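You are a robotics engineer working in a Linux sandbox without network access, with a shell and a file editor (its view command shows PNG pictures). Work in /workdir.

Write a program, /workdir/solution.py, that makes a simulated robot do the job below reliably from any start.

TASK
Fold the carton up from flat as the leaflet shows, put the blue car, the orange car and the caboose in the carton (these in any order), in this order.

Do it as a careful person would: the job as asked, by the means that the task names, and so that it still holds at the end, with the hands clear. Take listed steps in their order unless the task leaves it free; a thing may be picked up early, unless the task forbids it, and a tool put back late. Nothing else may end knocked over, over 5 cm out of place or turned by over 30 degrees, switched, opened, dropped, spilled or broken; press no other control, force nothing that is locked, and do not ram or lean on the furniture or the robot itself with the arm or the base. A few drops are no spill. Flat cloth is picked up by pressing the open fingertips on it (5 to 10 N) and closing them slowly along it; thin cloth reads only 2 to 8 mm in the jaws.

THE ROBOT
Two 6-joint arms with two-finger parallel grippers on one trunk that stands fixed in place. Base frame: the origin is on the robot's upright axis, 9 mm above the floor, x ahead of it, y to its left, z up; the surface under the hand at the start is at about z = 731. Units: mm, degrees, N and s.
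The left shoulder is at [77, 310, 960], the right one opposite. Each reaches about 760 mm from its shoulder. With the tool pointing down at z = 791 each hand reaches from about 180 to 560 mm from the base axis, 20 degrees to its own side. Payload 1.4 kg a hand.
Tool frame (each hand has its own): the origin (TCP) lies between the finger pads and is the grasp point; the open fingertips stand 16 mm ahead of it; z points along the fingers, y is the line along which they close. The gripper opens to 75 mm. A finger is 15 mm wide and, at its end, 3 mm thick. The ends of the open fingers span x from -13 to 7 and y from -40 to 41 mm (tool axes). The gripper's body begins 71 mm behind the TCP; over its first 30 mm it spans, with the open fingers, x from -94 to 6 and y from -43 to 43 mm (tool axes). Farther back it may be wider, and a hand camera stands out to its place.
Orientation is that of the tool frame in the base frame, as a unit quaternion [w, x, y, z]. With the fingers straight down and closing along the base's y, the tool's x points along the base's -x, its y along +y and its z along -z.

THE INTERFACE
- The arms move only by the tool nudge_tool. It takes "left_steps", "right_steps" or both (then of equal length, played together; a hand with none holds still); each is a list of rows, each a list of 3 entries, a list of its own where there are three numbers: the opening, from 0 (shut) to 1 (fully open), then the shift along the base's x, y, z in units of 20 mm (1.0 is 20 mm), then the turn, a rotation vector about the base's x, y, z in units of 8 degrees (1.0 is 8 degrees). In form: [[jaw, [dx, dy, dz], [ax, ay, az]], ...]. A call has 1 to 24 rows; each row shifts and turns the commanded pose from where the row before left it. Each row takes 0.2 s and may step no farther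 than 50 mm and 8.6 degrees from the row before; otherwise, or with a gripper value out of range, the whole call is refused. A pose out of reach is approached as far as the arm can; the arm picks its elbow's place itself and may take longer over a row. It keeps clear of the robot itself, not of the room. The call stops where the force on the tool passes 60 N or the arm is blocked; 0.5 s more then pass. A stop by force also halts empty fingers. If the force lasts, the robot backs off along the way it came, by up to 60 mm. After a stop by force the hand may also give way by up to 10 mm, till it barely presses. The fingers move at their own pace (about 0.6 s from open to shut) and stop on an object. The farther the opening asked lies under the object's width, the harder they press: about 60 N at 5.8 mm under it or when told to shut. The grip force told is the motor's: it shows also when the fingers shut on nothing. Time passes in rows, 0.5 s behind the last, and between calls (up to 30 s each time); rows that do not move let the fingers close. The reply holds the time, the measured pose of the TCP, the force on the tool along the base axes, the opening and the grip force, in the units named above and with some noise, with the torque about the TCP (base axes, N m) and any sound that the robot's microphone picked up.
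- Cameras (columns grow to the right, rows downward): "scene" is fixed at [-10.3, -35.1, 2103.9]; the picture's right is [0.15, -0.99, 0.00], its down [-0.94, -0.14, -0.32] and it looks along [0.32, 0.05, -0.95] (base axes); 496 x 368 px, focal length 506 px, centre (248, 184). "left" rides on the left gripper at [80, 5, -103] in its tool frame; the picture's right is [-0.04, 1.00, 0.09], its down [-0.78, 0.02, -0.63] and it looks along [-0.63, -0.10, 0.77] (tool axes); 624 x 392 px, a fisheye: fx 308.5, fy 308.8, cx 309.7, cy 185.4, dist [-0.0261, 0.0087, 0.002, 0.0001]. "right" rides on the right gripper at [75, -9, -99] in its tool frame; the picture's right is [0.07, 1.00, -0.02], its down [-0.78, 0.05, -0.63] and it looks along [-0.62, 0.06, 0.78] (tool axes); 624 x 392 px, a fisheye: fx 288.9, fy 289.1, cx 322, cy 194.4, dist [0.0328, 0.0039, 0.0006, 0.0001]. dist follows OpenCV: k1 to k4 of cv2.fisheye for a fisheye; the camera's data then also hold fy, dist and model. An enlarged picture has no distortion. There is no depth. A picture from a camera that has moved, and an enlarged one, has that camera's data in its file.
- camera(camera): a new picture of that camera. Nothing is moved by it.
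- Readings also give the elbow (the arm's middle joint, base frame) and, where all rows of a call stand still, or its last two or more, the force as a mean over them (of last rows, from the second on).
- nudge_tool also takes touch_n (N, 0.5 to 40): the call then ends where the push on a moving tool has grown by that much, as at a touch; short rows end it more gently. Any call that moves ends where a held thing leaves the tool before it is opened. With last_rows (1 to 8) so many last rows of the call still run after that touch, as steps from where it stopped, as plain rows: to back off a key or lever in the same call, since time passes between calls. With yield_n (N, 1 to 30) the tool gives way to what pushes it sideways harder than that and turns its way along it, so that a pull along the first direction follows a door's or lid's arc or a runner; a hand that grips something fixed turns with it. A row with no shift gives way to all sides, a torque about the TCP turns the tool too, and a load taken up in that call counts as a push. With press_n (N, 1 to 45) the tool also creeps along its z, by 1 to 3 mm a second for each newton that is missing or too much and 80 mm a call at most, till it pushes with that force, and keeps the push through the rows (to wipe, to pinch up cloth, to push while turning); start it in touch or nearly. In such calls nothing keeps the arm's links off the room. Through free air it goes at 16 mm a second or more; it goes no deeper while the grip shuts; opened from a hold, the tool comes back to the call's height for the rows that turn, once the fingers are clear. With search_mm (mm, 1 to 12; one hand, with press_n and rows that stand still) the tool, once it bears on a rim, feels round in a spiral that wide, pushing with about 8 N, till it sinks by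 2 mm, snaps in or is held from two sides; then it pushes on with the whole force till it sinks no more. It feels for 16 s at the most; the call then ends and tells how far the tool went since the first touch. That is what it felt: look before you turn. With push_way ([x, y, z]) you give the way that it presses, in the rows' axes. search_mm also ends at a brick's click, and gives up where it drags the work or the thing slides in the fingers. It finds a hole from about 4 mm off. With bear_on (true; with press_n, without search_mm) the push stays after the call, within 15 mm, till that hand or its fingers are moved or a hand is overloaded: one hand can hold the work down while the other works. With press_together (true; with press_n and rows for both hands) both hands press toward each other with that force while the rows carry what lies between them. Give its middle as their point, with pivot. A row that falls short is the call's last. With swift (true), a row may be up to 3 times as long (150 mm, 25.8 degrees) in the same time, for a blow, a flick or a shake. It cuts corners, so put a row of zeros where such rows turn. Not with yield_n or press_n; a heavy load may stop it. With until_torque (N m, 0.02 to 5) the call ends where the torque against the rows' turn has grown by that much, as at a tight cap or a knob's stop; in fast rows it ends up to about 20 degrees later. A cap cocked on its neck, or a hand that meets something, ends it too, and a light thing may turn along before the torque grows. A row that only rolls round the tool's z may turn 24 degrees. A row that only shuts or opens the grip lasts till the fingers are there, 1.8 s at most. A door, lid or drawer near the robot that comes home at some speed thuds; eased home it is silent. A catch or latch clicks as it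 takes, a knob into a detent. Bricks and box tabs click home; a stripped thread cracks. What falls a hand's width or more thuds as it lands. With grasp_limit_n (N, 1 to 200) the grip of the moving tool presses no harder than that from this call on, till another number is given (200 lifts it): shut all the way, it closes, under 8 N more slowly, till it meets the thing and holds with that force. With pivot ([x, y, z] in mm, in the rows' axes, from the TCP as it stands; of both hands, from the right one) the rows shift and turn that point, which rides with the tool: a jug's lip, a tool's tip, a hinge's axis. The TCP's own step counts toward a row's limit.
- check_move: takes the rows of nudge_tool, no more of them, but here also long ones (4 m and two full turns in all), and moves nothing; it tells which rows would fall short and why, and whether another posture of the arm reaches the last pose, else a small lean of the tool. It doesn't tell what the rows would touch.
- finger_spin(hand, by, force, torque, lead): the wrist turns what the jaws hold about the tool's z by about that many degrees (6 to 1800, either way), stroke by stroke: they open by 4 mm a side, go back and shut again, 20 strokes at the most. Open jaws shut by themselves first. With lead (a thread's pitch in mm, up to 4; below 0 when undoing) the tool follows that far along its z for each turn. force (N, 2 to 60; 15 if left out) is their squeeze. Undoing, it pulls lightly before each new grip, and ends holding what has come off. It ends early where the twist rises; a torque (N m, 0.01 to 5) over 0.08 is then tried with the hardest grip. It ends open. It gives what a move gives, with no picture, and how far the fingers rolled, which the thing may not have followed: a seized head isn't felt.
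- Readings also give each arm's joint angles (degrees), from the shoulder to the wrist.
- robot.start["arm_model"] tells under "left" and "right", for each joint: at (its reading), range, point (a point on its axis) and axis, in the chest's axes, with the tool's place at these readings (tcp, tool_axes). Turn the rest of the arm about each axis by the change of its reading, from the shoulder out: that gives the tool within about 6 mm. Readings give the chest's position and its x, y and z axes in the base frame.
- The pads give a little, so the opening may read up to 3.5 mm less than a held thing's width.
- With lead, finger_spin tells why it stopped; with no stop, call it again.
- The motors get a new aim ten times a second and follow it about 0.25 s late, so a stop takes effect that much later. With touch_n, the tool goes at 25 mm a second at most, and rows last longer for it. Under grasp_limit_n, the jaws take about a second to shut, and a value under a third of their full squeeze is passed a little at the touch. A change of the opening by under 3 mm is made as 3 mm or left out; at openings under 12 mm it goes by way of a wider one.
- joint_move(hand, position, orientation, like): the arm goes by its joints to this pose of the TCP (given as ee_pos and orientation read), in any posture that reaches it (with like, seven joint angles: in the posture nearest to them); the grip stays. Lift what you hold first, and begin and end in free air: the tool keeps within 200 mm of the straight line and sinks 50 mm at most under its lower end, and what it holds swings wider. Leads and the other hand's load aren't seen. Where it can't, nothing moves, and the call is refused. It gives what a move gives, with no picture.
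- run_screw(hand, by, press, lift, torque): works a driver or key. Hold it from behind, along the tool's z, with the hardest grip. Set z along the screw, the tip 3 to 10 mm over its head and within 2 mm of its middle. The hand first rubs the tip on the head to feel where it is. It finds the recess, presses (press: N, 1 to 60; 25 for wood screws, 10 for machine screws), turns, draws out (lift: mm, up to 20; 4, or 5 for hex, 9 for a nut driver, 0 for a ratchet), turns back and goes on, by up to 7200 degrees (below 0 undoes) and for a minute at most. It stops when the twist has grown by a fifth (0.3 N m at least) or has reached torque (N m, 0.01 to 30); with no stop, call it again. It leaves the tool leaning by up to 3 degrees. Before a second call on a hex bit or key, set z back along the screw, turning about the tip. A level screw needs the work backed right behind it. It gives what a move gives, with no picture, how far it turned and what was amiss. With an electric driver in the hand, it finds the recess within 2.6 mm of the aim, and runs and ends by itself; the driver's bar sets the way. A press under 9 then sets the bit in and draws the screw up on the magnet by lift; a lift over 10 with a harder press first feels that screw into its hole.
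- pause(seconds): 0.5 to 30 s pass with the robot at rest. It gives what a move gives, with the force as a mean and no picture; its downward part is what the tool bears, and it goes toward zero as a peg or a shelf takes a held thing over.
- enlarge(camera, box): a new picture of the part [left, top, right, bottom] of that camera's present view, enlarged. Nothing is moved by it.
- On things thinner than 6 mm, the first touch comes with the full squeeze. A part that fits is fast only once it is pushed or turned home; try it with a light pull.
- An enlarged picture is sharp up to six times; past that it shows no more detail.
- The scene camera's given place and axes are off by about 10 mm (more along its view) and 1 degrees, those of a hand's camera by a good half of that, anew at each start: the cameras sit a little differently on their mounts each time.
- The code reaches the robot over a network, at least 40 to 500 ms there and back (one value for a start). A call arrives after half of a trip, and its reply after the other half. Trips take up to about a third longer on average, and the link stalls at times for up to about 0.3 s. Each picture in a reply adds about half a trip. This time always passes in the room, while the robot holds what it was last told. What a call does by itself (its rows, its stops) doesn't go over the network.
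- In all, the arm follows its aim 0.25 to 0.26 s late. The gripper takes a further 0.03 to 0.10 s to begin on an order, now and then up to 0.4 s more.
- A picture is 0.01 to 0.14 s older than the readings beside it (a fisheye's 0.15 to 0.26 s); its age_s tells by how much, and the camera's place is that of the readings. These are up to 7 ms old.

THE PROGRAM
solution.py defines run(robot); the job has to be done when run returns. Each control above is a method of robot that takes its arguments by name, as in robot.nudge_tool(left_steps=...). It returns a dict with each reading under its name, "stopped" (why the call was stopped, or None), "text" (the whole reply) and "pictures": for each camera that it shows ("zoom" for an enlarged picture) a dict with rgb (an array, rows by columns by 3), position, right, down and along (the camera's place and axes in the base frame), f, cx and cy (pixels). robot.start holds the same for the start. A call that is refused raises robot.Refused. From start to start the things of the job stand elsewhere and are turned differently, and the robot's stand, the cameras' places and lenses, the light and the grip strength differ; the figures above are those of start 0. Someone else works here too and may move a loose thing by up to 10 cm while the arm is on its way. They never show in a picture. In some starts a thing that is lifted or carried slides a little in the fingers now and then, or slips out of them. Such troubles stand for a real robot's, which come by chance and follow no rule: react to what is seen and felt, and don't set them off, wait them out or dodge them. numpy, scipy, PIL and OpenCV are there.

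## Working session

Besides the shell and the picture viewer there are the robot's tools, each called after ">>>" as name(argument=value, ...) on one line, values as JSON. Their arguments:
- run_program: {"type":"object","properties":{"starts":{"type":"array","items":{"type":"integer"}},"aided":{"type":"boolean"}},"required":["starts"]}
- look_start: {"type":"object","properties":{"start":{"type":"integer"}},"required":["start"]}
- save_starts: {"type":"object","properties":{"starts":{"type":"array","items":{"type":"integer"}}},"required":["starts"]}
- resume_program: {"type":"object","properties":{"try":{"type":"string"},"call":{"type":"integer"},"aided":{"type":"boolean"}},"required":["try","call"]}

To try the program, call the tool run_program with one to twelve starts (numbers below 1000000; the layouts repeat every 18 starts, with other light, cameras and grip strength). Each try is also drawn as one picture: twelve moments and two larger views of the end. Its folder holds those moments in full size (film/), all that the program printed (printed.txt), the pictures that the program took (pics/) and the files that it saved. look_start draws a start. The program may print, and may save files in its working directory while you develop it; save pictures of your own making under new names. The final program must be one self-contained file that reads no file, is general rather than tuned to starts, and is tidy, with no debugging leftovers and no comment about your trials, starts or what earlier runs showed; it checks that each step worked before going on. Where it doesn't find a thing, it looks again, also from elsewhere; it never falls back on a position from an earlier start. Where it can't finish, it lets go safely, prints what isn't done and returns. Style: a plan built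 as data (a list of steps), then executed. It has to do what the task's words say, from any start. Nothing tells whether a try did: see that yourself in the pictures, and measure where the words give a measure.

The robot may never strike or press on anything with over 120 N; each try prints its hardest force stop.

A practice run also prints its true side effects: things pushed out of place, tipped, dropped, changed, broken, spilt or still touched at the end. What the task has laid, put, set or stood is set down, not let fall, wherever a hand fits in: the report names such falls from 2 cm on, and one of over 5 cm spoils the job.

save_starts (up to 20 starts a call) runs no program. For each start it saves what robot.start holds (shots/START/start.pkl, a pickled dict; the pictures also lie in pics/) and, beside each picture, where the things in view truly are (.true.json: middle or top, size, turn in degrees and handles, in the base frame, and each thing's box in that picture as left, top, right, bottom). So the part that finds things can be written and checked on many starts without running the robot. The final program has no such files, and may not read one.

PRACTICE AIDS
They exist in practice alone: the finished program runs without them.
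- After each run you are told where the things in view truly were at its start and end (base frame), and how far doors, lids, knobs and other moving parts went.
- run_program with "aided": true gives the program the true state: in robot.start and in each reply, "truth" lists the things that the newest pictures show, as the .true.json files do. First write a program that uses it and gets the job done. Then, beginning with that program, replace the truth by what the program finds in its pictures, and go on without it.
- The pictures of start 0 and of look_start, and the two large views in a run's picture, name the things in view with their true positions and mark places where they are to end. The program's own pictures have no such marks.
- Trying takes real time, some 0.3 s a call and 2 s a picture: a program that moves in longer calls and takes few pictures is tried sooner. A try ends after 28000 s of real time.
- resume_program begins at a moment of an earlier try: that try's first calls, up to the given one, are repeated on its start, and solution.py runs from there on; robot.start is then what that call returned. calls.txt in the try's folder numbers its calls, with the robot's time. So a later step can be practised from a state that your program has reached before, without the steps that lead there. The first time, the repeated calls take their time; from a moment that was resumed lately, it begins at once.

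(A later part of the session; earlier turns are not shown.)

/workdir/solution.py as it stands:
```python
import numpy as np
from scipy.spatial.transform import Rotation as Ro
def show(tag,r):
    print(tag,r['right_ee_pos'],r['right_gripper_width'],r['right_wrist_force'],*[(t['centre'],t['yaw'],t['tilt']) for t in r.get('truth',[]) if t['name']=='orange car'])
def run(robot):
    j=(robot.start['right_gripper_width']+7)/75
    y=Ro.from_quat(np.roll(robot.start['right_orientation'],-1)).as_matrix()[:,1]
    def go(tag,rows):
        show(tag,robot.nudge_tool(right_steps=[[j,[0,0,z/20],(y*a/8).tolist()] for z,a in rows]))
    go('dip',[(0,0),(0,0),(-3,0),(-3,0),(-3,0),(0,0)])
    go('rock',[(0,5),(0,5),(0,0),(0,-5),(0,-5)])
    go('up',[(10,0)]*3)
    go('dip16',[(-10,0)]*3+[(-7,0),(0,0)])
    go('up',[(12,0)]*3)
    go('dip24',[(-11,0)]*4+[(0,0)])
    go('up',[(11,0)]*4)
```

```bash
cd /workdir; wc -l src/*.py; cat src/75_packing.py
```

```text
   113 src/10_geometry.py
   293 src/20_arm.py
   207 src/30_vision.py
   135 src/40_carton.py
   199 src/45_tracking.py
   146 src/47_cars.py
   211 src/50_space.py
   236 src/60_eyes.py
   614 src/70_folding.py
   212 src/75_packing.py
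   125 src/80_job.py
  2491 total
# ---------------------------------------------------------------- packing

CAR_GRIP = 14.0
CARRY_HEIGHT = 88.0
LET_GO = 7.0
# A car that is harder than this to pack in one go is first brought nearer.
STOPOVER = 70.0


def waist(name, car):
    """Where the middle between the fingertips belongs on a car, in its own frame, and its width there."""
    foot, model = -car.size[2] / 2, MODELS[name]
    if car.roll:
        return vec(0, -np.sign(car.roll) * WHEELS / 2, foot + 11), car.size[1] - WHEELS
    return vec(0, 0, foot + model.eaves * car.size[0] / model.size[0] - 14), car.size[1]


def finger_backs(name, car, height, opening):
    """Points on the outside of both fingers, so high over the car's foot, when they are open by so much more than its width."""
    middle, width = waist(name, car)
    thickness = np.interp(height - car.size[2] / 2 - middle[2], (0, 22, 60), (3, 7, 23))
    return carry(car.pose, middle + np.outer((1, -1), ((width + opening) / 2 + thickness) * Y))


class Packer:
    """Puts the cars into the carton side by side, along its length."""

    def __init__(self, rig, space, mover, eyes, folder):
        self.rig, self.space, self.mover, self.eyes, self.folder = rig, space, mover, eyes, folder
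        self.set_down = set()

    def lane(self, name, x, yaw):
        """The car as it would stand in the carton, so far behind the middle."""
        car = self.space.cars[name]
        return car._replace(pose=self.space.carton @ level_pose(x, 0, CARD + car.size[2] / 2, yaw))

    def berths(self, name):
        """Places for a car that leave the fingers room: by a wall while more cars are to come, else in the widest gap."""
        space, found = self.space, []
        neighbours = [space.cars[other] for other in space.packed() if other != name]
        for side, yaw in product((1, -1), (90, -90)):
            options = []
            for x in range(0, 56):
                placed = self.lane(name, side * x, yaw)
                outline = footprint(placed._replace(size=placed.size + 12))
                high, low = (np.vstack([outline, finger_backs(name, placed, *at)]) for at in ((WALL_HEIGHT - 4, 0), (44, LET_GO)))
                by_wall = INSIDE[0] - np.abs(within(space.carton, high)[:, 0]).max()
                room = min([by_wall] + [beside(other, outline if other.roll else low).min() for other in neighbours])
                waste = by_wall if len(neighbours) < len(MODELS) - 1 else -room
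                options.append(Option(waste + 5 * max(0, -room), None, None, placed.pose))
            found.append(best(options))
        return [berth._replace(cost=rank) for rank, berth in enumerate(found) if berth.cost < best(found).cost + 2]

    def free_places(self, name, spots):
        """Those spots (cost, x, y and yaw on the board) where the car would stand clear of the carton and the other cars."""
        space, size, places = self.space, self.space.cars[name].size, []
        taken = np.vstack([space.card(), *BEAM_TILES, *map(footprint, space.without([name]).cars.values())])
        for cost, x, y, yaw in spots:
            pose = space.board @ level_pose(x, y, size[2] / 2 - BOARD_THICKNESS * (abs(y) > BOARD_HALF[1]), yaw)
            if beside(Car(pose, size + (30, 50, 0)), taken).min() > 0 and norm(within(space.carton, pose[:3, 3])) > SIDE_HINGE:
                places.append(Option(cost, None, None, pose))
        return sorted(places, key=cost_of)

    def sidings(self, name):
        """Places for a car across its own end of the board, farther out than it is; the farther the better."""
        y = within(self.space.board, self.space.cars[name].pose[:3, 3])[1]
        return self.free_places(name, [
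            ((440 - out) / 4, x, np.sign(y) * out, yaw) for out, x, yaw in product((440, 370, 315), (-90, 0, 90, 115), (0, 180))
            if out > abs(y) + 25 and (out > BOARD_HALF[1] or x <= 90)])

    def stopovers(self, name):
        """Places beside the carton, where a car can be taken anew."""
        side = np.sign(within(self.space.carton, self.space.cars[name].pose[:3, 3])[1])
        handy = within(self.space.board, carry(self.space.carton, side * 200 * Y))
        return self.free_places(name, [
            (norm(handy - (x, y, 0)) / 8, x, y, yaw) for x, y, yaw in product((-60, 0, 60), range(-320, 321, 40), range(0, 360, 45))])[:32]

    def grips(self, name):
        """Grips from above; where there are none, slanting ones, which reach farther."""
        return (self.grips_at(name, range(-30, 31, 10), range(-20, 21, 10))
                or self.grips_at(name, range(-50, 51, 10), range(-40, 41, 10)))

    def grips_at(self, name, leans, tilts):
        """The jaws close across the car's middle; each option also tells how the car then sits in the hand."""
        space, car, options = self.space, self.space.cars[name], []
        middle, width = waist(name, car)
        for hand, yaw, lean, tilt, spare in product(self.rig.hands, (0, 180), leans, tilts, (30, 20, 12)):
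            square = turn(Y, lean) @ downward(yaw)
            grip = way(car.pose, middle, turn(X, tilt) @ square, min(width + spare, FULL_JAW))
            load = car._replace(pose=np.linalg.inv(way(np.eye(4), middle, square, 0).pose))
            hover = shifted(grip, car.pose[:3, :3] @ turn(X, tilt) @ (62 * Z))
            lifted = shifted(grip, CARRY_HEIGHT * Z)._replace(jaw=0)
            reaches_across = hand.side * within(space.board, car.pose[:3, 3])[1] < -200
            cost = abs(lean) / 4 + abs(tilt) + (30 - spare) / 2 + 30 * reaches_across
            options.append(Option(cost, hand, [hover, grip, lifted], load))
        return space.without([name]).rank(options, space.standing(), enough=10)

    def transfer(self, name, places):
        """The best way down to one of the places, with a grip that allows it and room for the idle hand."""
        space, options = self.space, []
        for grip, place in islice(product(self.grips(name), places), 4000):
            low = Way(place.choice @ np.linalg.inv(grip.choice.pose), 0)
            off_wall = -np.clip(within(space.carton, place.choice[:3, 3])[0] / 8, -6, 6) * space.carton[:3, 0]
            ways = [shifted(low, rise * Z + off_wall) for rise in (CARRY_HEIGHT, 22)] + [low]
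            options.append(Option(grip.cost + place.cost, grip.hand, ways, grip))
        roomy = (option for option in space.without([name, *space.packed()]).rank(options, space.standing(WALLS + EARS))
                 if len(space.rests(self.rig.other(option.hand), swept(option.hand, option.choice.ways + option.ways))) > 2)
        return best(list(islice(roomy, 1)))

    def effort(self, name, places):
        """How hard it is to carry a car to one of the places."""
        return self.folder.moves.effort(lambda name: [self.transfer(name, places)], name)

    def prospects(self, name):
        """How hard a car is to pack; while the carton is empty and easy to move, how hard the hardest car is."""
        cars = self.space.cars
        if self.space.packed():
            efforts = [self.effort(name, self.berths(name))] if name in cars else []
        else:
            efforts = [self.effort(other, [Option(0, None, None, self.lane(other, 0, yaw).pose) for yaw in (90, -90)]) for other in cars]
        return [Option(min(max(efforts, default=0), STOPOVER), None, None)]

    def urgency(self, name):
        """A car that has fallen into the carton comes first, then one on its side, which needs a berth by a wall."""
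        return 2 * (name in self.space.packed()) + (name in self.space.cars and self.space.cars[name].roll != 0)

    def holds_car(self, hand, name):
        return bool(hand.load) and abs(hand.width - waist(name, hand.load)[1]) < 14

    def pick_up(self, name, grip, later):
        """Takes the car as the hand sees it from right above; gives the waypoints that would put it back."""
        rig, hand = self.rig, grip.hand
        self.mover.travel(hand, grip.ways + later)
        correction = self.eyes.apparent_car(hand, name).pose @ np.linalg.inv(self.space.cars[name].pose)
        hover, low, lifted = (w._replace(pose=correction @ w.pose) for w in grip.ways)
        rig.settle(hand, hover)
        rig.move(hand, low, low, step=8, touch_n=25)
        rig.settle(hand, low)
        DBG('at car', hand, self.space.cars[name].pose, 0, low)
        rig.move(hand, low, *[low._replace(jaw=0)] * 8, grasp_limit_n=CAR_GRIP)
        DBG('grip', hand, self.space.cars[name].pose, 0, low)
        hand.load = grip.choice
        del self.space.cars[name]
        return [lifted, *(shifted(low, rise * Z)._replace(jaw=0) for rise in (22, 0))]

    def release(self, name, hand):
        """Notes that the hand no longer has the car, which is taken to lie under it."""
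        pose, size = hand.pose @ hand.load.pose, hand.load.size
        self.space.cars[name] = hand.load._replace(pose=level_pose(*pose[:2, 3], self.space.carton[2, 3] + CARD + size[2] / 2, yaw_of(pose)))
        hand.load = None

    def put_down(self, name, hand, above, near, low):
        """Lowers the car till its wheels bear and opens the jaws a little; a dip frees a roof's edge that clings to a pad."""
        try:
            if not self.holds_car(hand, name):
                raise Trouble("the %s isn't in the fingers" % name)
            self.rig.move(hand, near, shifted(low, 10 * Z), step=8)
            DBG('near', hand, self.space.carton, 0, low)
            self.rig.move(hand, *[shifted(low, -3 * Z)] * 2, step=4)
            DBG('low', hand, self.space.carton, 0, low)
        finally:
            self.release(name, hand)
        free = hand.goal._replace(jaw=hand.width + LET_GO)
        self.rig.move(hand, *[shifted(free, rise * Z) for rise in (0, 0, -3, -6, -9, -9, 30)], above._replace(jaw=free.jaw), step=10)
        DBG('up', hand, self.space.carton, 0, above)

    def move_car(self, name, places, arrive):
        """Carries a car to one of the places; if that fails, it goes back."""
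        descent = self.transfer(name, places)
        hand, way_back = descent.hand, self.pick_up(name, descent.choice, descent.ways)
        try:
            if self.holds_car(hand, name):
                self.rig.move(hand, way_back[0], step=12)
            if self.holds_car(hand, name):
                descent = arrive(descent)
        except Trouble:
            with suppress(Trouble):
                self.mover.travel(hand, way_back)
            self.put_down(name, hand, *way_back)
            raise
        self.put_down(name, hand, *descent.ways)

    def come_over(self, descent):
        self.mover.travel(descent.hand, descent.ways)
        return descent

    def pack(self, name):
        self.set_down.discard(name)
        far = norm(within(self.space.carton, self.eyes.locate_car(name).pose[:3, 3])) > 250
        direct = self.effort(name, self.berths(name))
        if direct == np.inf or (far and direct > STOPOVER and self.effort(name, self.stopovers(name)) < direct + 20):
            return self.move_car(name, self.stopovers(name), self.come_over)
        self.move_car(name, self.berths(name), self.folder.arrive)
        self.set_down.add(name)

    def set_aside(self, name):
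        self.eyes.locate_car(name)
        self.move_car(name, self.sidings(name), self.come_over)

    def hindrance(self):
        """The car that most keeps the carton from sliding to a good place, if there is one and it can go elsewhere."""
        def cost_without(*names):
            return min(map(cost_of, Moves(self.rig, self.space.without(names)).places()), default=np.inf)

        outside = self.space.without(self.space.packed()).cars
        ends = {name: within(self.space.board, car.pose[:3, 3])[1] > 0 for name, car in outside.items()}
        costs = {name: (cost_without(*[other for other in ends if ends[other] == ends[name]]), cost_without(name))
                 for name in outside if self.effort(name, self.sidings(name)) < np.inf}
        name = min(costs, key=costs.get, default=None)
        return name if name and costs[name][0] < cost_without() - 1 else None
```

```bash
cd /workdir; cat build.sh; cat tools/clean.py; cat tools/sub.py
```

```text
#!/bin/bash
cat src/*.py "$@" > solution.py
# builds the final single file without debug hooks
import glob,re
s=''.join(open(f).read() for f in sorted(glob.glob('/workdir/src/*.py')))
s=s.replace('''        for a, b in SPLIT(ways):
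            self.rig.play({worker: ways[a:b], hold.hand: counter[a:b]}, step=9, grasp_limit_n=squeeze)
''','''        self.rig.play({worker: ways, hold.hand: counter}, step=9, grasp_limit_n=squeeze)
''')
s=re.sub(r'(?m)^ *DBG\d?\(.*\n','',s)
assert 'DBG' not in s and 'SPLIT' not in s
open('/workdir/solution.py','w').write(s.rstrip()+'\n'); compile(s,'s','exec')
def sub(f,a,b,n=1):
    import glob
    f=glob.glob('/workdir/src/%s*.py'%f)[0] if isinstance(f,int) else f
    s=open(f).read(); assert s.count(a)>=1,(f,a); assert n!=1 or s.count(a)==1,('many',a); open(f,'w').write(s.replace(a,b))
def cut(f,a,b,new):
    import glob
    f=glob.glob('/workdir/src/%s*.py'%f)[0] if isinstance(f,int) else f
    s=open(f).read(); i=s.index(a); j=s.index(b,i+1) if b else len(s); open(f,'w').write(s[:i]+new+s[j:])
```

```bash
cd /workdir; cat src/20_arm.py src/80_job.py
```

```text
# ---------------------------------------------------------------- the arms

SHOULDER = vec(60, 300, 960)
SHOULDER_OFFSET = 20.0
LINKS = vec(264.0, 252.24, 74.0)
ELBOW_CRANK = np.radians(13.76)
WRIST_TO_TCP = vec(44.0, 0, 166.3)
JOINT_LOW = np.radians([-140, -80, 26, -87, -85, -116])
JOINT_HIGH = np.radians([140, 115, 165, 87, 85, 116])
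JOINT_STIFFNESS = vec(350, 350, 350, 17, 14, 11.5) * 1000
ROWS_PER_CALL, ROW_UNITS = 24, vec(20, 20, 20, 8, 8, 8)
FULL_JAW = 75.0
TIP = vec(1.5, 0, 16)

# The robot's body, as the opposite corners of two boxes.
BEAM = vec(-200, -440, 0), vec(165, 440, 861)
TRUNK = vec(-200, -190, 0), vec(70, 190, 2000)
BEAM_TILES = [BEAM[1] - vec(*product((x, x + 40), (y, y + 40), [0])) for x, y in product((0, 40, 80), range(0, 880, 40))]

# Balls (x, y, z, radius) that fill the hand, in the tool's frame; a finger's y counts from its pad.
FINGER_BALLS = np.array([
    (1.5, 0, 12, 5), (1, 0, 3, 6), (-9, 0, 1, 5), (0, 2, -10, 7), (-18, 1, -12, 6),
    (-3, 6, -26, 10), (-30, 3, -26, 8), (-6, 10, -46, 14), (-46, 6, -46, 14)], float)
FINGER_CORNERS = np.array([
    (7, 0, 16), (7, 3, 16), (-4, 0, 16), (-4, 3, 16), (7, 7, -6), (-26, 4, -6), (7, 23, -44), (-64, 0, -44),
    (7, 23, -71), (7, 0, -71), (-85, 0, -71)], float)
FINGER_RIDGES = vec(((7, 3, 16), (7, 10, -20)), ((-4, 3, 16), (-40, 4, -20)))
PALM_CORNERS = np.array(list(product((-94, 6), (-50, 0, 50), (-62, -90))), float)
HAND_BALLS = np.array([
    (-16, 22, -78, 24), (-16, -22, -78, 24), (-72, 22, -78, 24), (-72, -22, -78, 24),
    (-44, 0, -115, 32), (-44, 0, -165, 36), (87, 0, -116, 20), (55, 0, -112, 9), (22, 0, -108, 9)], float)


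def axis_turns(axis, angles):
    """Rotation matrices about the x, y or z axis (0, 1, 2) for an array of radians."""
    a, b = (axis + 1) % 3, (axis + 2) % 3
    result = np.zeros(np.shape(angles) + (3, 3))
    result[..., axis, axis] = 1
    result[..., a, a] = result[..., b, b] = np.cos(angles)
    result[..., b, a], result[..., a, b] = np.sin(angles), -np.sin(angles)
    return result


def forward(joints, side):
    """Tool poses, and a point and the axis of each joint, for joint vectors."""
    heading = axis_turns(2, joints[..., 0])
    outward, across = heading[..., 0], heading[..., 1]
    pitch = np.cumsum(joints[..., 1:4], -1) - (0, ELBOW_CRANK, 0)
    points = [SHOULDER * (1, side, 1) + 0 * outward]
    points.append(points[0] + SHOULDER_OFFSET * outward)
    for k, length in enumerate(LINKS):
        angle = pitch[..., k, None]
        points.append(points[-1] + length * (np.sin(angle) * outward + np.cos(angle) * Z))
    wrist = heading @ axis_turns(1, pitch[..., 2])
    tool = wrist @ axis_turns(0, joints[..., 4]) @ axis_turns(2, joints[..., 5])
    axes = [heading[..., 2], across, across, across, wrist[..., 0], tool[..., 2]]
    pose = pose_of(points[-1] + tool @ WRIST_TO_TCP, tool)
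    return pose, np.stack(points + points[-1:], -2), np.stack(axes, -2)


def inverse(poses, side):
    """Joint vectors for tool poses; beyond the reach the elbow comes out straight."""
    tool = poses[..., :3, :3]
    wrist = poses[..., :3, 3] - tool @ WRIST_TO_TCP - SHOULDER * (1, side, 1)
    heading = np.arctan2(wrist[..., 1], wrist[..., 0])
    local = axis_turns(2, -heading) @ tool
    pitch = np.arctan2(local[..., 0, 2], local[..., 2, 2]) % (2 * np.pi)
    swing = -np.arcsin(np.clip(local[..., 1, 2], -1, 1))
    roll = np.arctan2(local[..., 1, 0], local[..., 1, 1])
    out = norm(wrist[..., :2]) - SHOULDER_OFFSET - LINKS[2] * np.sin(pitch)
    up = wrist[..., 2] - LINKS[2] * np.cos(pitch)
    upper, fore = LINKS[:2]
    bend = np.arccos(np.clip((out**2 + up**2 - upper**2 - fore**2) / (2 * upper * fore), -1, 1))
    lift = np.arctan2(out, up) - np.arctan2(fore * np.sin(bend), upper + fore * np.cos(bend))
    elbow = bend + ELBOW_CRANK
    return np.stack([heading, lift, elbow, pitch - lift - elbow, swing, roll], -1)


def arm_balls(joints, jaws, side):
    """Centres (poses x balls x 3) and radii of balls that fill fingers, hand and forearm."""
    poses, points, axes = forward(joints, side)
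    balls = np.vstack([FINGER_BALLS, FINGER_BALLS * (1, -1, 1, 1), HAND_BALLS])
    slide = np.repeat([0.5, -0.5, 0], [len(FINGER_BALLS)] * 2 + [len(HAND_BALLS)])
    local = balls[:, :3] + np.multiply.outer(np.outer(jaws, slide), Y)
    hand = local @ poses[:, :3, :3].transpose(0, 2, 1) + poses[:, None, :3, 3]
    elbow, wrist = points[:, 2], points[:, 3]
    motor = 0.85 * points[:, 4] + 0.15 * wrist - 68 * axes[:, 4]
    arm = [motor] + [wrist + share * (elbow - wrist) for share in np.linspace(0, 1, 6)]
    return np.concatenate([hand, np.stack(arm, 1)], 1), np.r_[balls[:, 3], 40, 51, 36, 33, 33, 36, 58]


# A waypoint: the tool's true pose, its opening, and the force and torque that it is to exert there.
Way = namedtuple("Way", "pose jaw wrench", defaults=[np.zeros(6)])


def way(frame, point, rotation, jaw, at=TIP, force=(0, 0, 0)):
    """Puts the tool's point `at` on a point, pushing there with a force; all in the given frame."""
    bare = Way(frame @ pose_of(point - rotation @ at, rotation), jaw)
    return pushing(bare, at, frame[:3, :3] @ force)


def pushing(waypoint, at, force):
    lever = waypoint.pose[:3, :3] @ at
    return waypoint._replace(wrench=waypoint.wrench + np.r_[force, np.cross(lever, force)])


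def shifted(waypoint, shift):
    return Way(pose_of(waypoint.pose[:3, 3] + shift, waypoint.pose[:3, :3]), waypoint.jaw)


def leant_ahead(waypoint, angle):
    """The waypoint with the hand leaning farther away from the robot, about its fingertips."""
    rotation = turn(Y, angle) @ waypoint.pose[:3, :3]
    return waypoint._replace(pose=pose_of(carry(waypoint.pose, TIP) - rotation @ TIP, rotation))


class Hand:
    """One arm: what it reads, what it was told, and how its readings differ from the truth."""

    JOINTS, MOUNT, BASE, SAG = slice(0, 6), slice(6, 12), slice(12, 18), 18
    USUAL_ERRORS = np.r_[np.zeros(18), 2.0]
    ERROR_SPREAD = vec(1, 1.2, 2, 2.5, 2.5, 3.5, 6, 6, 6, 0.7, 0.7, 0.7, 7, 7, 7, 0.7, 1, 0.5, 1.5)

    def __init__(self, name, side, reply):
        self.name, self.side = name, side
        self.errors = self.USUAL_ERRORS.copy()
        self.load = None
        self.wariness = 0.0
        self.cast = PLAIN_CAST
        self.read(reply)
        self.command, self.jaw = self.reading, min(self.width, FULL_JAW)
        self.goal = self.here

    def read(self, reply):
        w, x, y, z = reply[self.name + "_orientation"]
        self.reading = pose_of(vec(*reply[self.name + "_ee_pos"]), Rotation.from_quat([x, y, z, w]).as_matrix())
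        self.joints = inverse(self.reading, self.side)
        self.width = reply[self.name + "_gripper_width"]
        self.squeeze = reply[self.name + "_finger_force"]
        self.force = vec(*reply[self.name + "_wrist_force"])

    def joint_errors(self, joints, errors):
        result = np.zeros_like(joints) + errors[self.JOINTS]
        pitch = np.cumsum(joints[..., 1:4], -1)[..., 1:] - (ELBOW_CRANK, 0)
        result[..., 2] += errors[self.SAG] * (np.sin(pitch) @ LINKS[1:] - 240) / 300
        return np.radians(result)

    def true_pose(self, joints, errors=None):
        errors = self.errors if errors is None else errors
        return nudged(forward(joints + self.joint_errors(joints, errors), self.side)[0], errors[self.BASE])

    def camera_pose(self, view, errors=None):
        errors = self.errors if errors is None else errors
        return self.true_pose(view.joints, errors) @ nudged(view.mount, errors[self.MOUNT])

    @property
    def pose(self):
        return self.true_pose(self.joints)

    @property
    def here(self):
        return Way(self.pose, self.jaw)

    def balls(self):
        """Balls that fill the whole arm as it stands."""
        joints = inverse(self.pose, self.side)
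        centres, radii = arm_balls(joints[None], [self.width], self.side)
        upper_arm = np.linspace(*forward(joints, self.side)[1][1:3], 5)
        return np.vstack([centres[0], upper_arm]), np.r_[radii, [45] * 5]

    def solve(self, ways):
        """Joint readings at the waypoints, and the commands that make the soft joints push as asked."""
        poses, base = np.array([w.pose for w in ways]), self.errors[self.BASE]
        joints = inverse(pose_of(poses[:, :3, 3] - base[:3], turn(-base[3:]) @ poses[:, :3, :3]), self.side)
        joints -= self.joint_errors(joints, self.errors)
        tools, points, axes = forward(joints, self.side)
        wrench = np.array([w.wrench for w in ways])[:, None]
        torque = np.cross(tools[:, None, :3, 3] - points, wrench[..., :3]) + wrench[..., 3:]
        return joints, joints + (torque * axes).sum(-1) / JOINT_STIFFNESS

    def postures(self, ways):
        """The joints at the waypoints as read, as commanded and as they truly stand."""
        return *self.solve(ways), inverse(np.array([w.pose for w in ways]), self.side)


class Rig:
    """The robot: turns waypoints into rows of nudge_tool and takes pictures."""

    def __init__(self, robot):
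        self.robot = robot
        self.left, self.right = Hand("left", 1, robot.start), Hand("right", -1, robot.start)
        self.hands = [self.left, self.right]
        self.clicks = 0

    def call(self, control, **arguments):
        try:
            return getattr(self.robot, control)(**arguments)
        except self.robot.Refused as refusal:
            raise Trouble("the robot refuses: %s" % refusal) from None

    def other(self, hand):
        return self.right if hand is self.left else self.left

    def rows(self, paths, step, swing):
        """Rows for hands that pass their waypoints together, and the waypoint at which each row aims."""
        poses = {hand: [hand.command, *forward(hand.solve(ways)[1], hand.side)[0]] for hand, ways in paths.items()}
        rows, aims = {hand: [] for hand in paths}, []
        for k in range(min(map(len, paths.values()))):
            changes = {hand: change_between(*poses[hand][k:k + 2]) for hand in paths}
            count = int(max(max(norm(c[:3]) / step, norm(c[3:]) / swing) for c in changes.values())) + 1
            aims += [k] * count
            for hand, change in changes.items():
                jaw = float(np.clip(paths[hand][k].jaw / FULL_JAW, 0, 1))
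                rows[hand] += [[jaw, *(change / count / ROW_UNITS).reshape(2, 3).tolist()]] * count
        return rows, aims

    def allows(self, hand, ways):
        """Asks the robot whether the hand could pass the waypoints without meeting the robot itself."""
        rows = self.rows({hand: ways[::-1][::len(ways) // ROWS_PER_CALL + 1][::-1]}, np.inf, np.inf)[0][hand]
        return "fall short" not in self.call("check_move", **{hand.name + "_steps": rows})["text"]

    def send(self, batch, options):
        """Runs rows. A stop lets both arms go slack; a row that falls short ends the call, but leaves them pushing."""
        reply = self.call("nudge_tool", **{hand.name + "_steps": rows for hand, rows in batch.items()}, **options)
        short = re.search(r"(\w+) hand out of reach.*?row (\d+).*?short by ([\d.]+) mm and ([\d.]+)", reply["text"])
        self.clicks += reply["text"].count("click")
        for hand, rows in batch.items():
            changes = [np.ravel(row[1:]) * ROW_UNITS for row in rows[:short and int(short[2])]]
            if short and short[1] == hand.name:
                length = norm(changes[-1][:3]) + norm(changes[-1][3:]) + 1e-6
                changes[-1] *= max(0, 1 - (float(short[3]) + float(short[4])) / length)
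            hand.command, hand.jaw = reduce(nudged, changes, hand.command), rows[len(changes) - 1][0] * FULL_JAW
        for hand in self.hands:
            hand.read(reply)
            if reply["stopped"]:
                hand.command = hand.reading
        return reply

    def play(self, paths, step=40.0, swing=8.0, dodges=3, **options):
        """Moves through the waypoints, at most step mm and swing degrees in a row.

        The move goes on where card has only slipped off a pad, or where a hand can lean away from the robot's body.
        """
        rows, aims = self.rows(paths, step, swing)
        for first in range(0, len(aims), ROWS_PER_CALL):
            reply = self.send({hand: own[first:first + ROWS_PER_CALL] for hand, own in rows.items()}, options)
            short = [hand for hand in paths if hand.name + " hand out of reach" in reply["text"]]
            slipped = not any(hand.load for hand in paths) and re.search(r"row (\d+).*left the tool", reply["text"])
            cramped = dodges and re.search(r"row (\d+): the arm would meet the robot's body", reply["text"])
            if slipped:
                passed = aims[min(first + int(slipped[1]), len(aims) - 1)]
                rest = {hand: paths.get(hand, [hand.goal] * (aims[-1] + 1))[passed:] for hand in self.hands}
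                return self.play(rest, step, swing, dodges, **options)
            if cramped:
                passed = aims[first + int(cramped[1]) - 1]
                rest = {hand: [leant_ahead(w, 3 * (hand in short)) for w in ways[passed:]] for hand, ways in paths.items()}
                return self.play(rest, step, swing, dodges - 1, **options)
            if reply["stopped"] or short:
                for hand in self.hands:
                    hand.goal = hand.here
                    hand.wariness += 6 * (hand in short)
                raise Trouble(reply["stopped"] or "a pose was out of reach")
        for hand, ways in paths.items():
            hand.goal = ways[-1]

    def move(self, hand, *ways, **options):
        self.play({hand: ways}, **options)

    def settle(self, hand, goal, tolerance=1.5):
        """In free air: takes out what the soft joints have left of the way to the goal."""
        for _ in range(3):
            hand.command = hand.reading
            if norm(change_between(hand.pose, goal.pose) * (1, 1, 0.5, 1, 1, 0.5)) < tolerance:
                break
            self.move(hand, goal, goal, step=10)

    def hand_view(self, hand):
        view = View(self.call("camera", camera=hand.name)["pictures"][hand.name])
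        view.hand, view.joints, view.mount = hand, hand.joints, np.linalg.inv(hand.reading) @ view.told
        view.pose, view.cast = hand.camera_pose(view), hand.cast
        for sign in (1, -1):
            view.hide(carry(hand.pose, (FINGER_CORNERS + hand.width / 2 * Y) * (1, sign, 1)), 12)
        view.hide(carry(hand.pose, PALM_CORNERS), 12)
        view.hide_balls(*self.other(hand).balls())
        return view.past(BEAM_TILES)

    def scene_view(self):
        view = View(self.call("camera", camera="scene")["pictures"]["scene"])
        for hand in self.hands:
            view.hide_balls(*hand.balls())
        return view


# ---------------------------------------------------------------- the job

# A step treats each of its parts in any order. Progress tells how far a part is (1 is done),
# prospects how hard it would be where the carton lies, and act has one go at it.
Step = namedtuple("Step", "text parts progress prospects act urgency", defaults=[lambda part: 0])
MOST_GOES, MOST_SETBACKS = 80, 8


class Job:
    """Holds the plan, and works through it with a look at the work after each go."""

    def __init__(self, robot):
        self.rig, self.space = Rig(robot), Space(TABLE_MIDDLE, TABLE_MIDDLE)
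        self.mover = Mover(self.rig, self.space)
        self.eyes = Eyes(self.rig, self.space, self.mover)
        self.folder = folder = Folder(self.rig, self.space, self.mover, self.eyes)
        self.packer = packer = Packer(self.rig, self.space, self.mover, self.eyes, folder)
        self.done, self.setbacks = set(), Counter()
        self.plan = [
            Step("clear the flat carton of cars", list(MODELS), self.car_clear, lambda name: [NO_EFFORT], packer.set_aside),
            Step("raise the front and the back wall", WALLS, self.wall_up, folder.moves.wall_raisings, folder.raise_wall),
            Step("fold the four ears in", EARS, self.ear_in, folder.moves.ear_sweeps, folder.tuck_ear),
            Step("raise the side walls", OUTERS, self.side_up, folder.moves.side_sweeps, folder.raise_side),
            Step("roll the side walls over till their tabs click", INNERS, self.side_locked, folder.lockings, folder.lock_side,
                 self.uncurled),
            Step("put the cars in the carton", list(MODELS), self.car_packed, packer.prospects, packer.pack, packer.urgency),
        ]

    def car_clear(self, name):
        """A car that stands over the card's edge would be tipped by the folding."""
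        space = self.space
        untouched = max(map(space.folds.get, WALLS)) < FLAT and not self.setbacks[name]
        return not (untouched and name in space.cars and beside(space.cars[name], space.card()).min() < 4)

    def has_rolled_side(self):
        return any(self.space.folds[inner] > CURLED for inner in INNERS)

    def wall_up(self, wall):
        return self.space.folds[wall] / 50 + self.has_rolled_side()

    def ear_in(self, ear):
        return self.space.folds[ear] / (74 - 4 * self.setbacks[ear]) + self.has_rolled_side()

    def side_up(self, outer):
        return max(self.space.folds[panel] for panel in side_flap(outer)) / 18

    def side_locked(self, inner):
        return self.folder.lockedness(inner) * (1 + (self.setbacks[inner] > MOST_SETBACKS - 2))

    def uncurled(self, inner):
        """A flap that has sprung back curled is best left till the other side holds the walls upright."""
        return self.space.folds[inner] < CURLED or is_rolled(inner, self.space.folds)

    def car_packed(self, name):
        gently = name in self.packer.set_down or self.setbacks[name] > 2
        return (name in self.space.packed()) * (1 if gently else 0.05)

    def open_parts(self, step):
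        """The parts that aren't done; one that was done has to fall back clearly to be taken up again."""
        for part in step.parts:
            if step.progress(part) >= 1:
                self.done.add(part)
            elif step.progress(part) < 0.75:
                self.done.discard(part)
        return [part for part in step.parts if part not in self.done]

    def make_room(self, step, part, effort):
        """Slides the carton to where the part is easier to get at; if nothing else helps, a car is set aside for that."""
        haul = self.folder.moves.better_place(step.prospects, part, effort)
        if not haul and effort == np.inf and self.space.handles() and (name := self.packer.hindrance()):
            self.packer.set_aside(name)
            self.eyes.look_over()
            haul = self.folder.moves.better_place(step.prospects, part, effort)
        if haul:
            self.folder.shift_carton(haul)
            self.eyes.look_over()

    def have_a_go(self, step, parts):
        """Treats the easiest of the parts, and looks whether that has brought it on."""
        moves, self.space.restlessness = self.folder.moves, 0
        efforts = {part: moves.effort(step.prospects, part) for part in parts}
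        part = min(parts, key=lambda part: min(efforts[part], 90) + 50 * self.setbacks[part] - 95 * step.urgency(part))
        before, effort = step.progress(part), efforts[part] + 6 * self.setbacks[part]
        DBG5(self, part, efforts)
        try:
            if effort > EASY:
                self.make_room(step, part, effort)
            self.space.restlessness = 12 * self.setbacks[part]
            step.act(part)
        except Trouble as trouble:
            print("While trying to %s: %s" % (step.text, trouble))
            self.mover.back_off()
        self.space.restlessness = 0
        self.eyes.look_over()
        if step.progress(part) < min(1, before + 0.08):
            self.setbacks[part] += 1
        else:
            self.rig.left.wariness = self.rig.right.wariness = 0.0

    def execute(self):
        for _ in range(MOST_GOES):
            step = next(filter(self.open_parts, self.plan), None)
            parts = step and [part for part in self.open_parts(step) if self.setbacks[part] < MOST_SETBACKS]
            if not parts:
                return
            self.have_a_go(step, parts)

    def finish(self):
        """Takes the hands away and tells what isn't done."""
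        self.mover.back_off()
        for hand in self.rig.hands:
            with suppress(Trouble):
                self.mover.withdraw(hand)
        for step in filter(self.open_parts, self.plan):
            print("Not done: %s (%d of %d left)" % (step.text, len(self.open_parts(step)), len(step.parts)))


def run(robot):
    job = Job(robot)
    try:
        job.eyes.survey()
        job.execute()
    except Trouble as trouble:
        print("Can't go on: %s" % trouble)
    job.finish()
```

```bash
cd /workdir; cat src/10_geometry.py; cat dev/t1.py; tail -40 solution.py; cat runs/110*/log.txt | tail -30
```

```text
"""Folds a roll-end carton up from its flat blank and packs three model cars into it.

Units are mm, N and degrees (joint vectors: radians). A pose is a 4 x 4 matrix.
The carton's frame lies under the middle of its floor: x towards the back wall,
y towards the left side wall, z up from the mat.
"""
import re
from collections import Counter, namedtuple
from contextlib import suppress
from copy import copy
from functools import partial, reduce
from itertools import islice, permutations, product

import cv2
import numpy as np
from scipy.optimize import least_squares
from scipy.spatial.distance import cdist
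from scipy.spatial.transform import Rotation

X, Y, Z = np.eye(3)


class Trouble(Exception):
    """A step can't go on as it was planned."""


class NoRoom(Trouble):
    """The hands can't get at the work where it lies."""


# ---------------------------------------------------------------- geometry

def vec(*values):
    return np.array(values, float)


def first_of(pair):
    return pair[0]


def sin(degrees):
    return np.sin(np.radians(degrees))


def cos(degrees):
    return np.cos(np.radians(degrees))


def norm(vectors):
    return np.linalg.norm(vectors, axis=-1)


def unit(vectors):
    return vectors / (norm(vectors)[..., None] + 1e-12)


def turn(axis, degrees=1.0):
    return Rotation.from_rotvec(np.radians(np.multiply(axis, degrees))).as_matrix()


def turn_vector(rotation):
    return np.degrees(Rotation.from_matrix(rotation).as_rotvec())


def pose_of(position, rotation=np.eye(3)):
    pose = np.zeros(np.shape(position)[:-1] + (4, 4))
    pose[..., :3, :3], pose[..., :3, 3], pose[..., 3, 3] = rotation, position, 1
    return pose


def level_pose(x, y, z, yaw):
    return pose_of(vec(x, y, z), turn(Z, yaw))


def yaw_of(pose):
    return np.degrees(np.arctan2(pose[1, 0], pose[0, 0]))


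def carry(pose, points):
    """Points given in the pose's frame, in the frame outside it."""
    return points @ pose[:3, :3].T + pose[:3, 3]


def within(pose, points):
    """Points given outside, in the pose's own frame."""
    return (points - pose[:3, 3]) @ pose[:3, :3]


def nudged(pose, change):
    """The pose shifted by change[:3] and turned on the spot by change[3:]."""
    return pose_of(pose[:3, 3] + change[:3], turn(change[3:]) @ pose[:3, :3])


def change_between(first, second):
    return np.r_[second[:3, 3] - first[:3, 3], turn_vector(second[:3, :3] @ first[:3, :3].T)]


def poses_between(first, last, count):
    change = change_between(first, last)
    return [nudged(first, change * share) for share in np.linspace(0, 1, count)]


def box_distance(points, low, high):
    """Signed distance of points from a box that lies along the axes."""
    beyond = np.maximum(np.subtract(low, points), points - high)
    return norm(np.maximum(beyond, 0)) + np.minimum(beyond.max(-1), 0)


def downward(yaw=0.0, ahead=0.0, left=0.0):
    """Fingers down and turned by yaw, then pointed so many degrees towards +x and +y."""
    return turn(vec(left, -ahead, 0)) @ turn(Z, yaw) @ np.diag([-1.0, 1.0, -1.0])


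def run(robot):
    job=boot(robot,globals().get("STATE"))
    try:
        if "STATE" in globals(): job.eyes.look_over()
        job.execute()
    except Trouble as e: print("CAN'T",e)
    job.finish(); print('END',G['spy'].n,G['spy'].t)
import numpy as np
from scipy.spatial.transform import Rotation as Ro
def show(tag,r):
    print(tag,r['right_ee_pos'],r['right_gripper_width'],r['right_wrist_force'],*[(t['centre'],t['yaw'],t['tilt']) for t in r.get('truth',[]) if t['name']=='orange car'])
def run(robot):
    j=(robot.start['right_gripper_width']+7)/75
    y=Ro.from_quat(np.roll(robot.start['right_orientation'],-1)).as_matrix()[:,1]
    def go(tag,rows):
        show(tag,robot.nudge_tool(right_steps=[[j,[0,0,z/20],(y*a/8).tolist()] for z,a in rows]))
    go('dip',[(0,0),(0,0),(-3,0),(-3,0),(-3,0),(0,0)])
    go('rock',[(0,5),(0,5),(0,0),(0,-5),(0,-5)])
    go('up',[(10,0)]*3)
    go('dip16',[(-10,0)]*3+[(-7,0),(0,0)])
    go('up',[(12,0)]*3)
    go('dip24',[(-11,0)]*4+[(0,0)])
    go('up',[(11,0)]*4)cat: 'runs/110*/log.txt': No such file or directory
```

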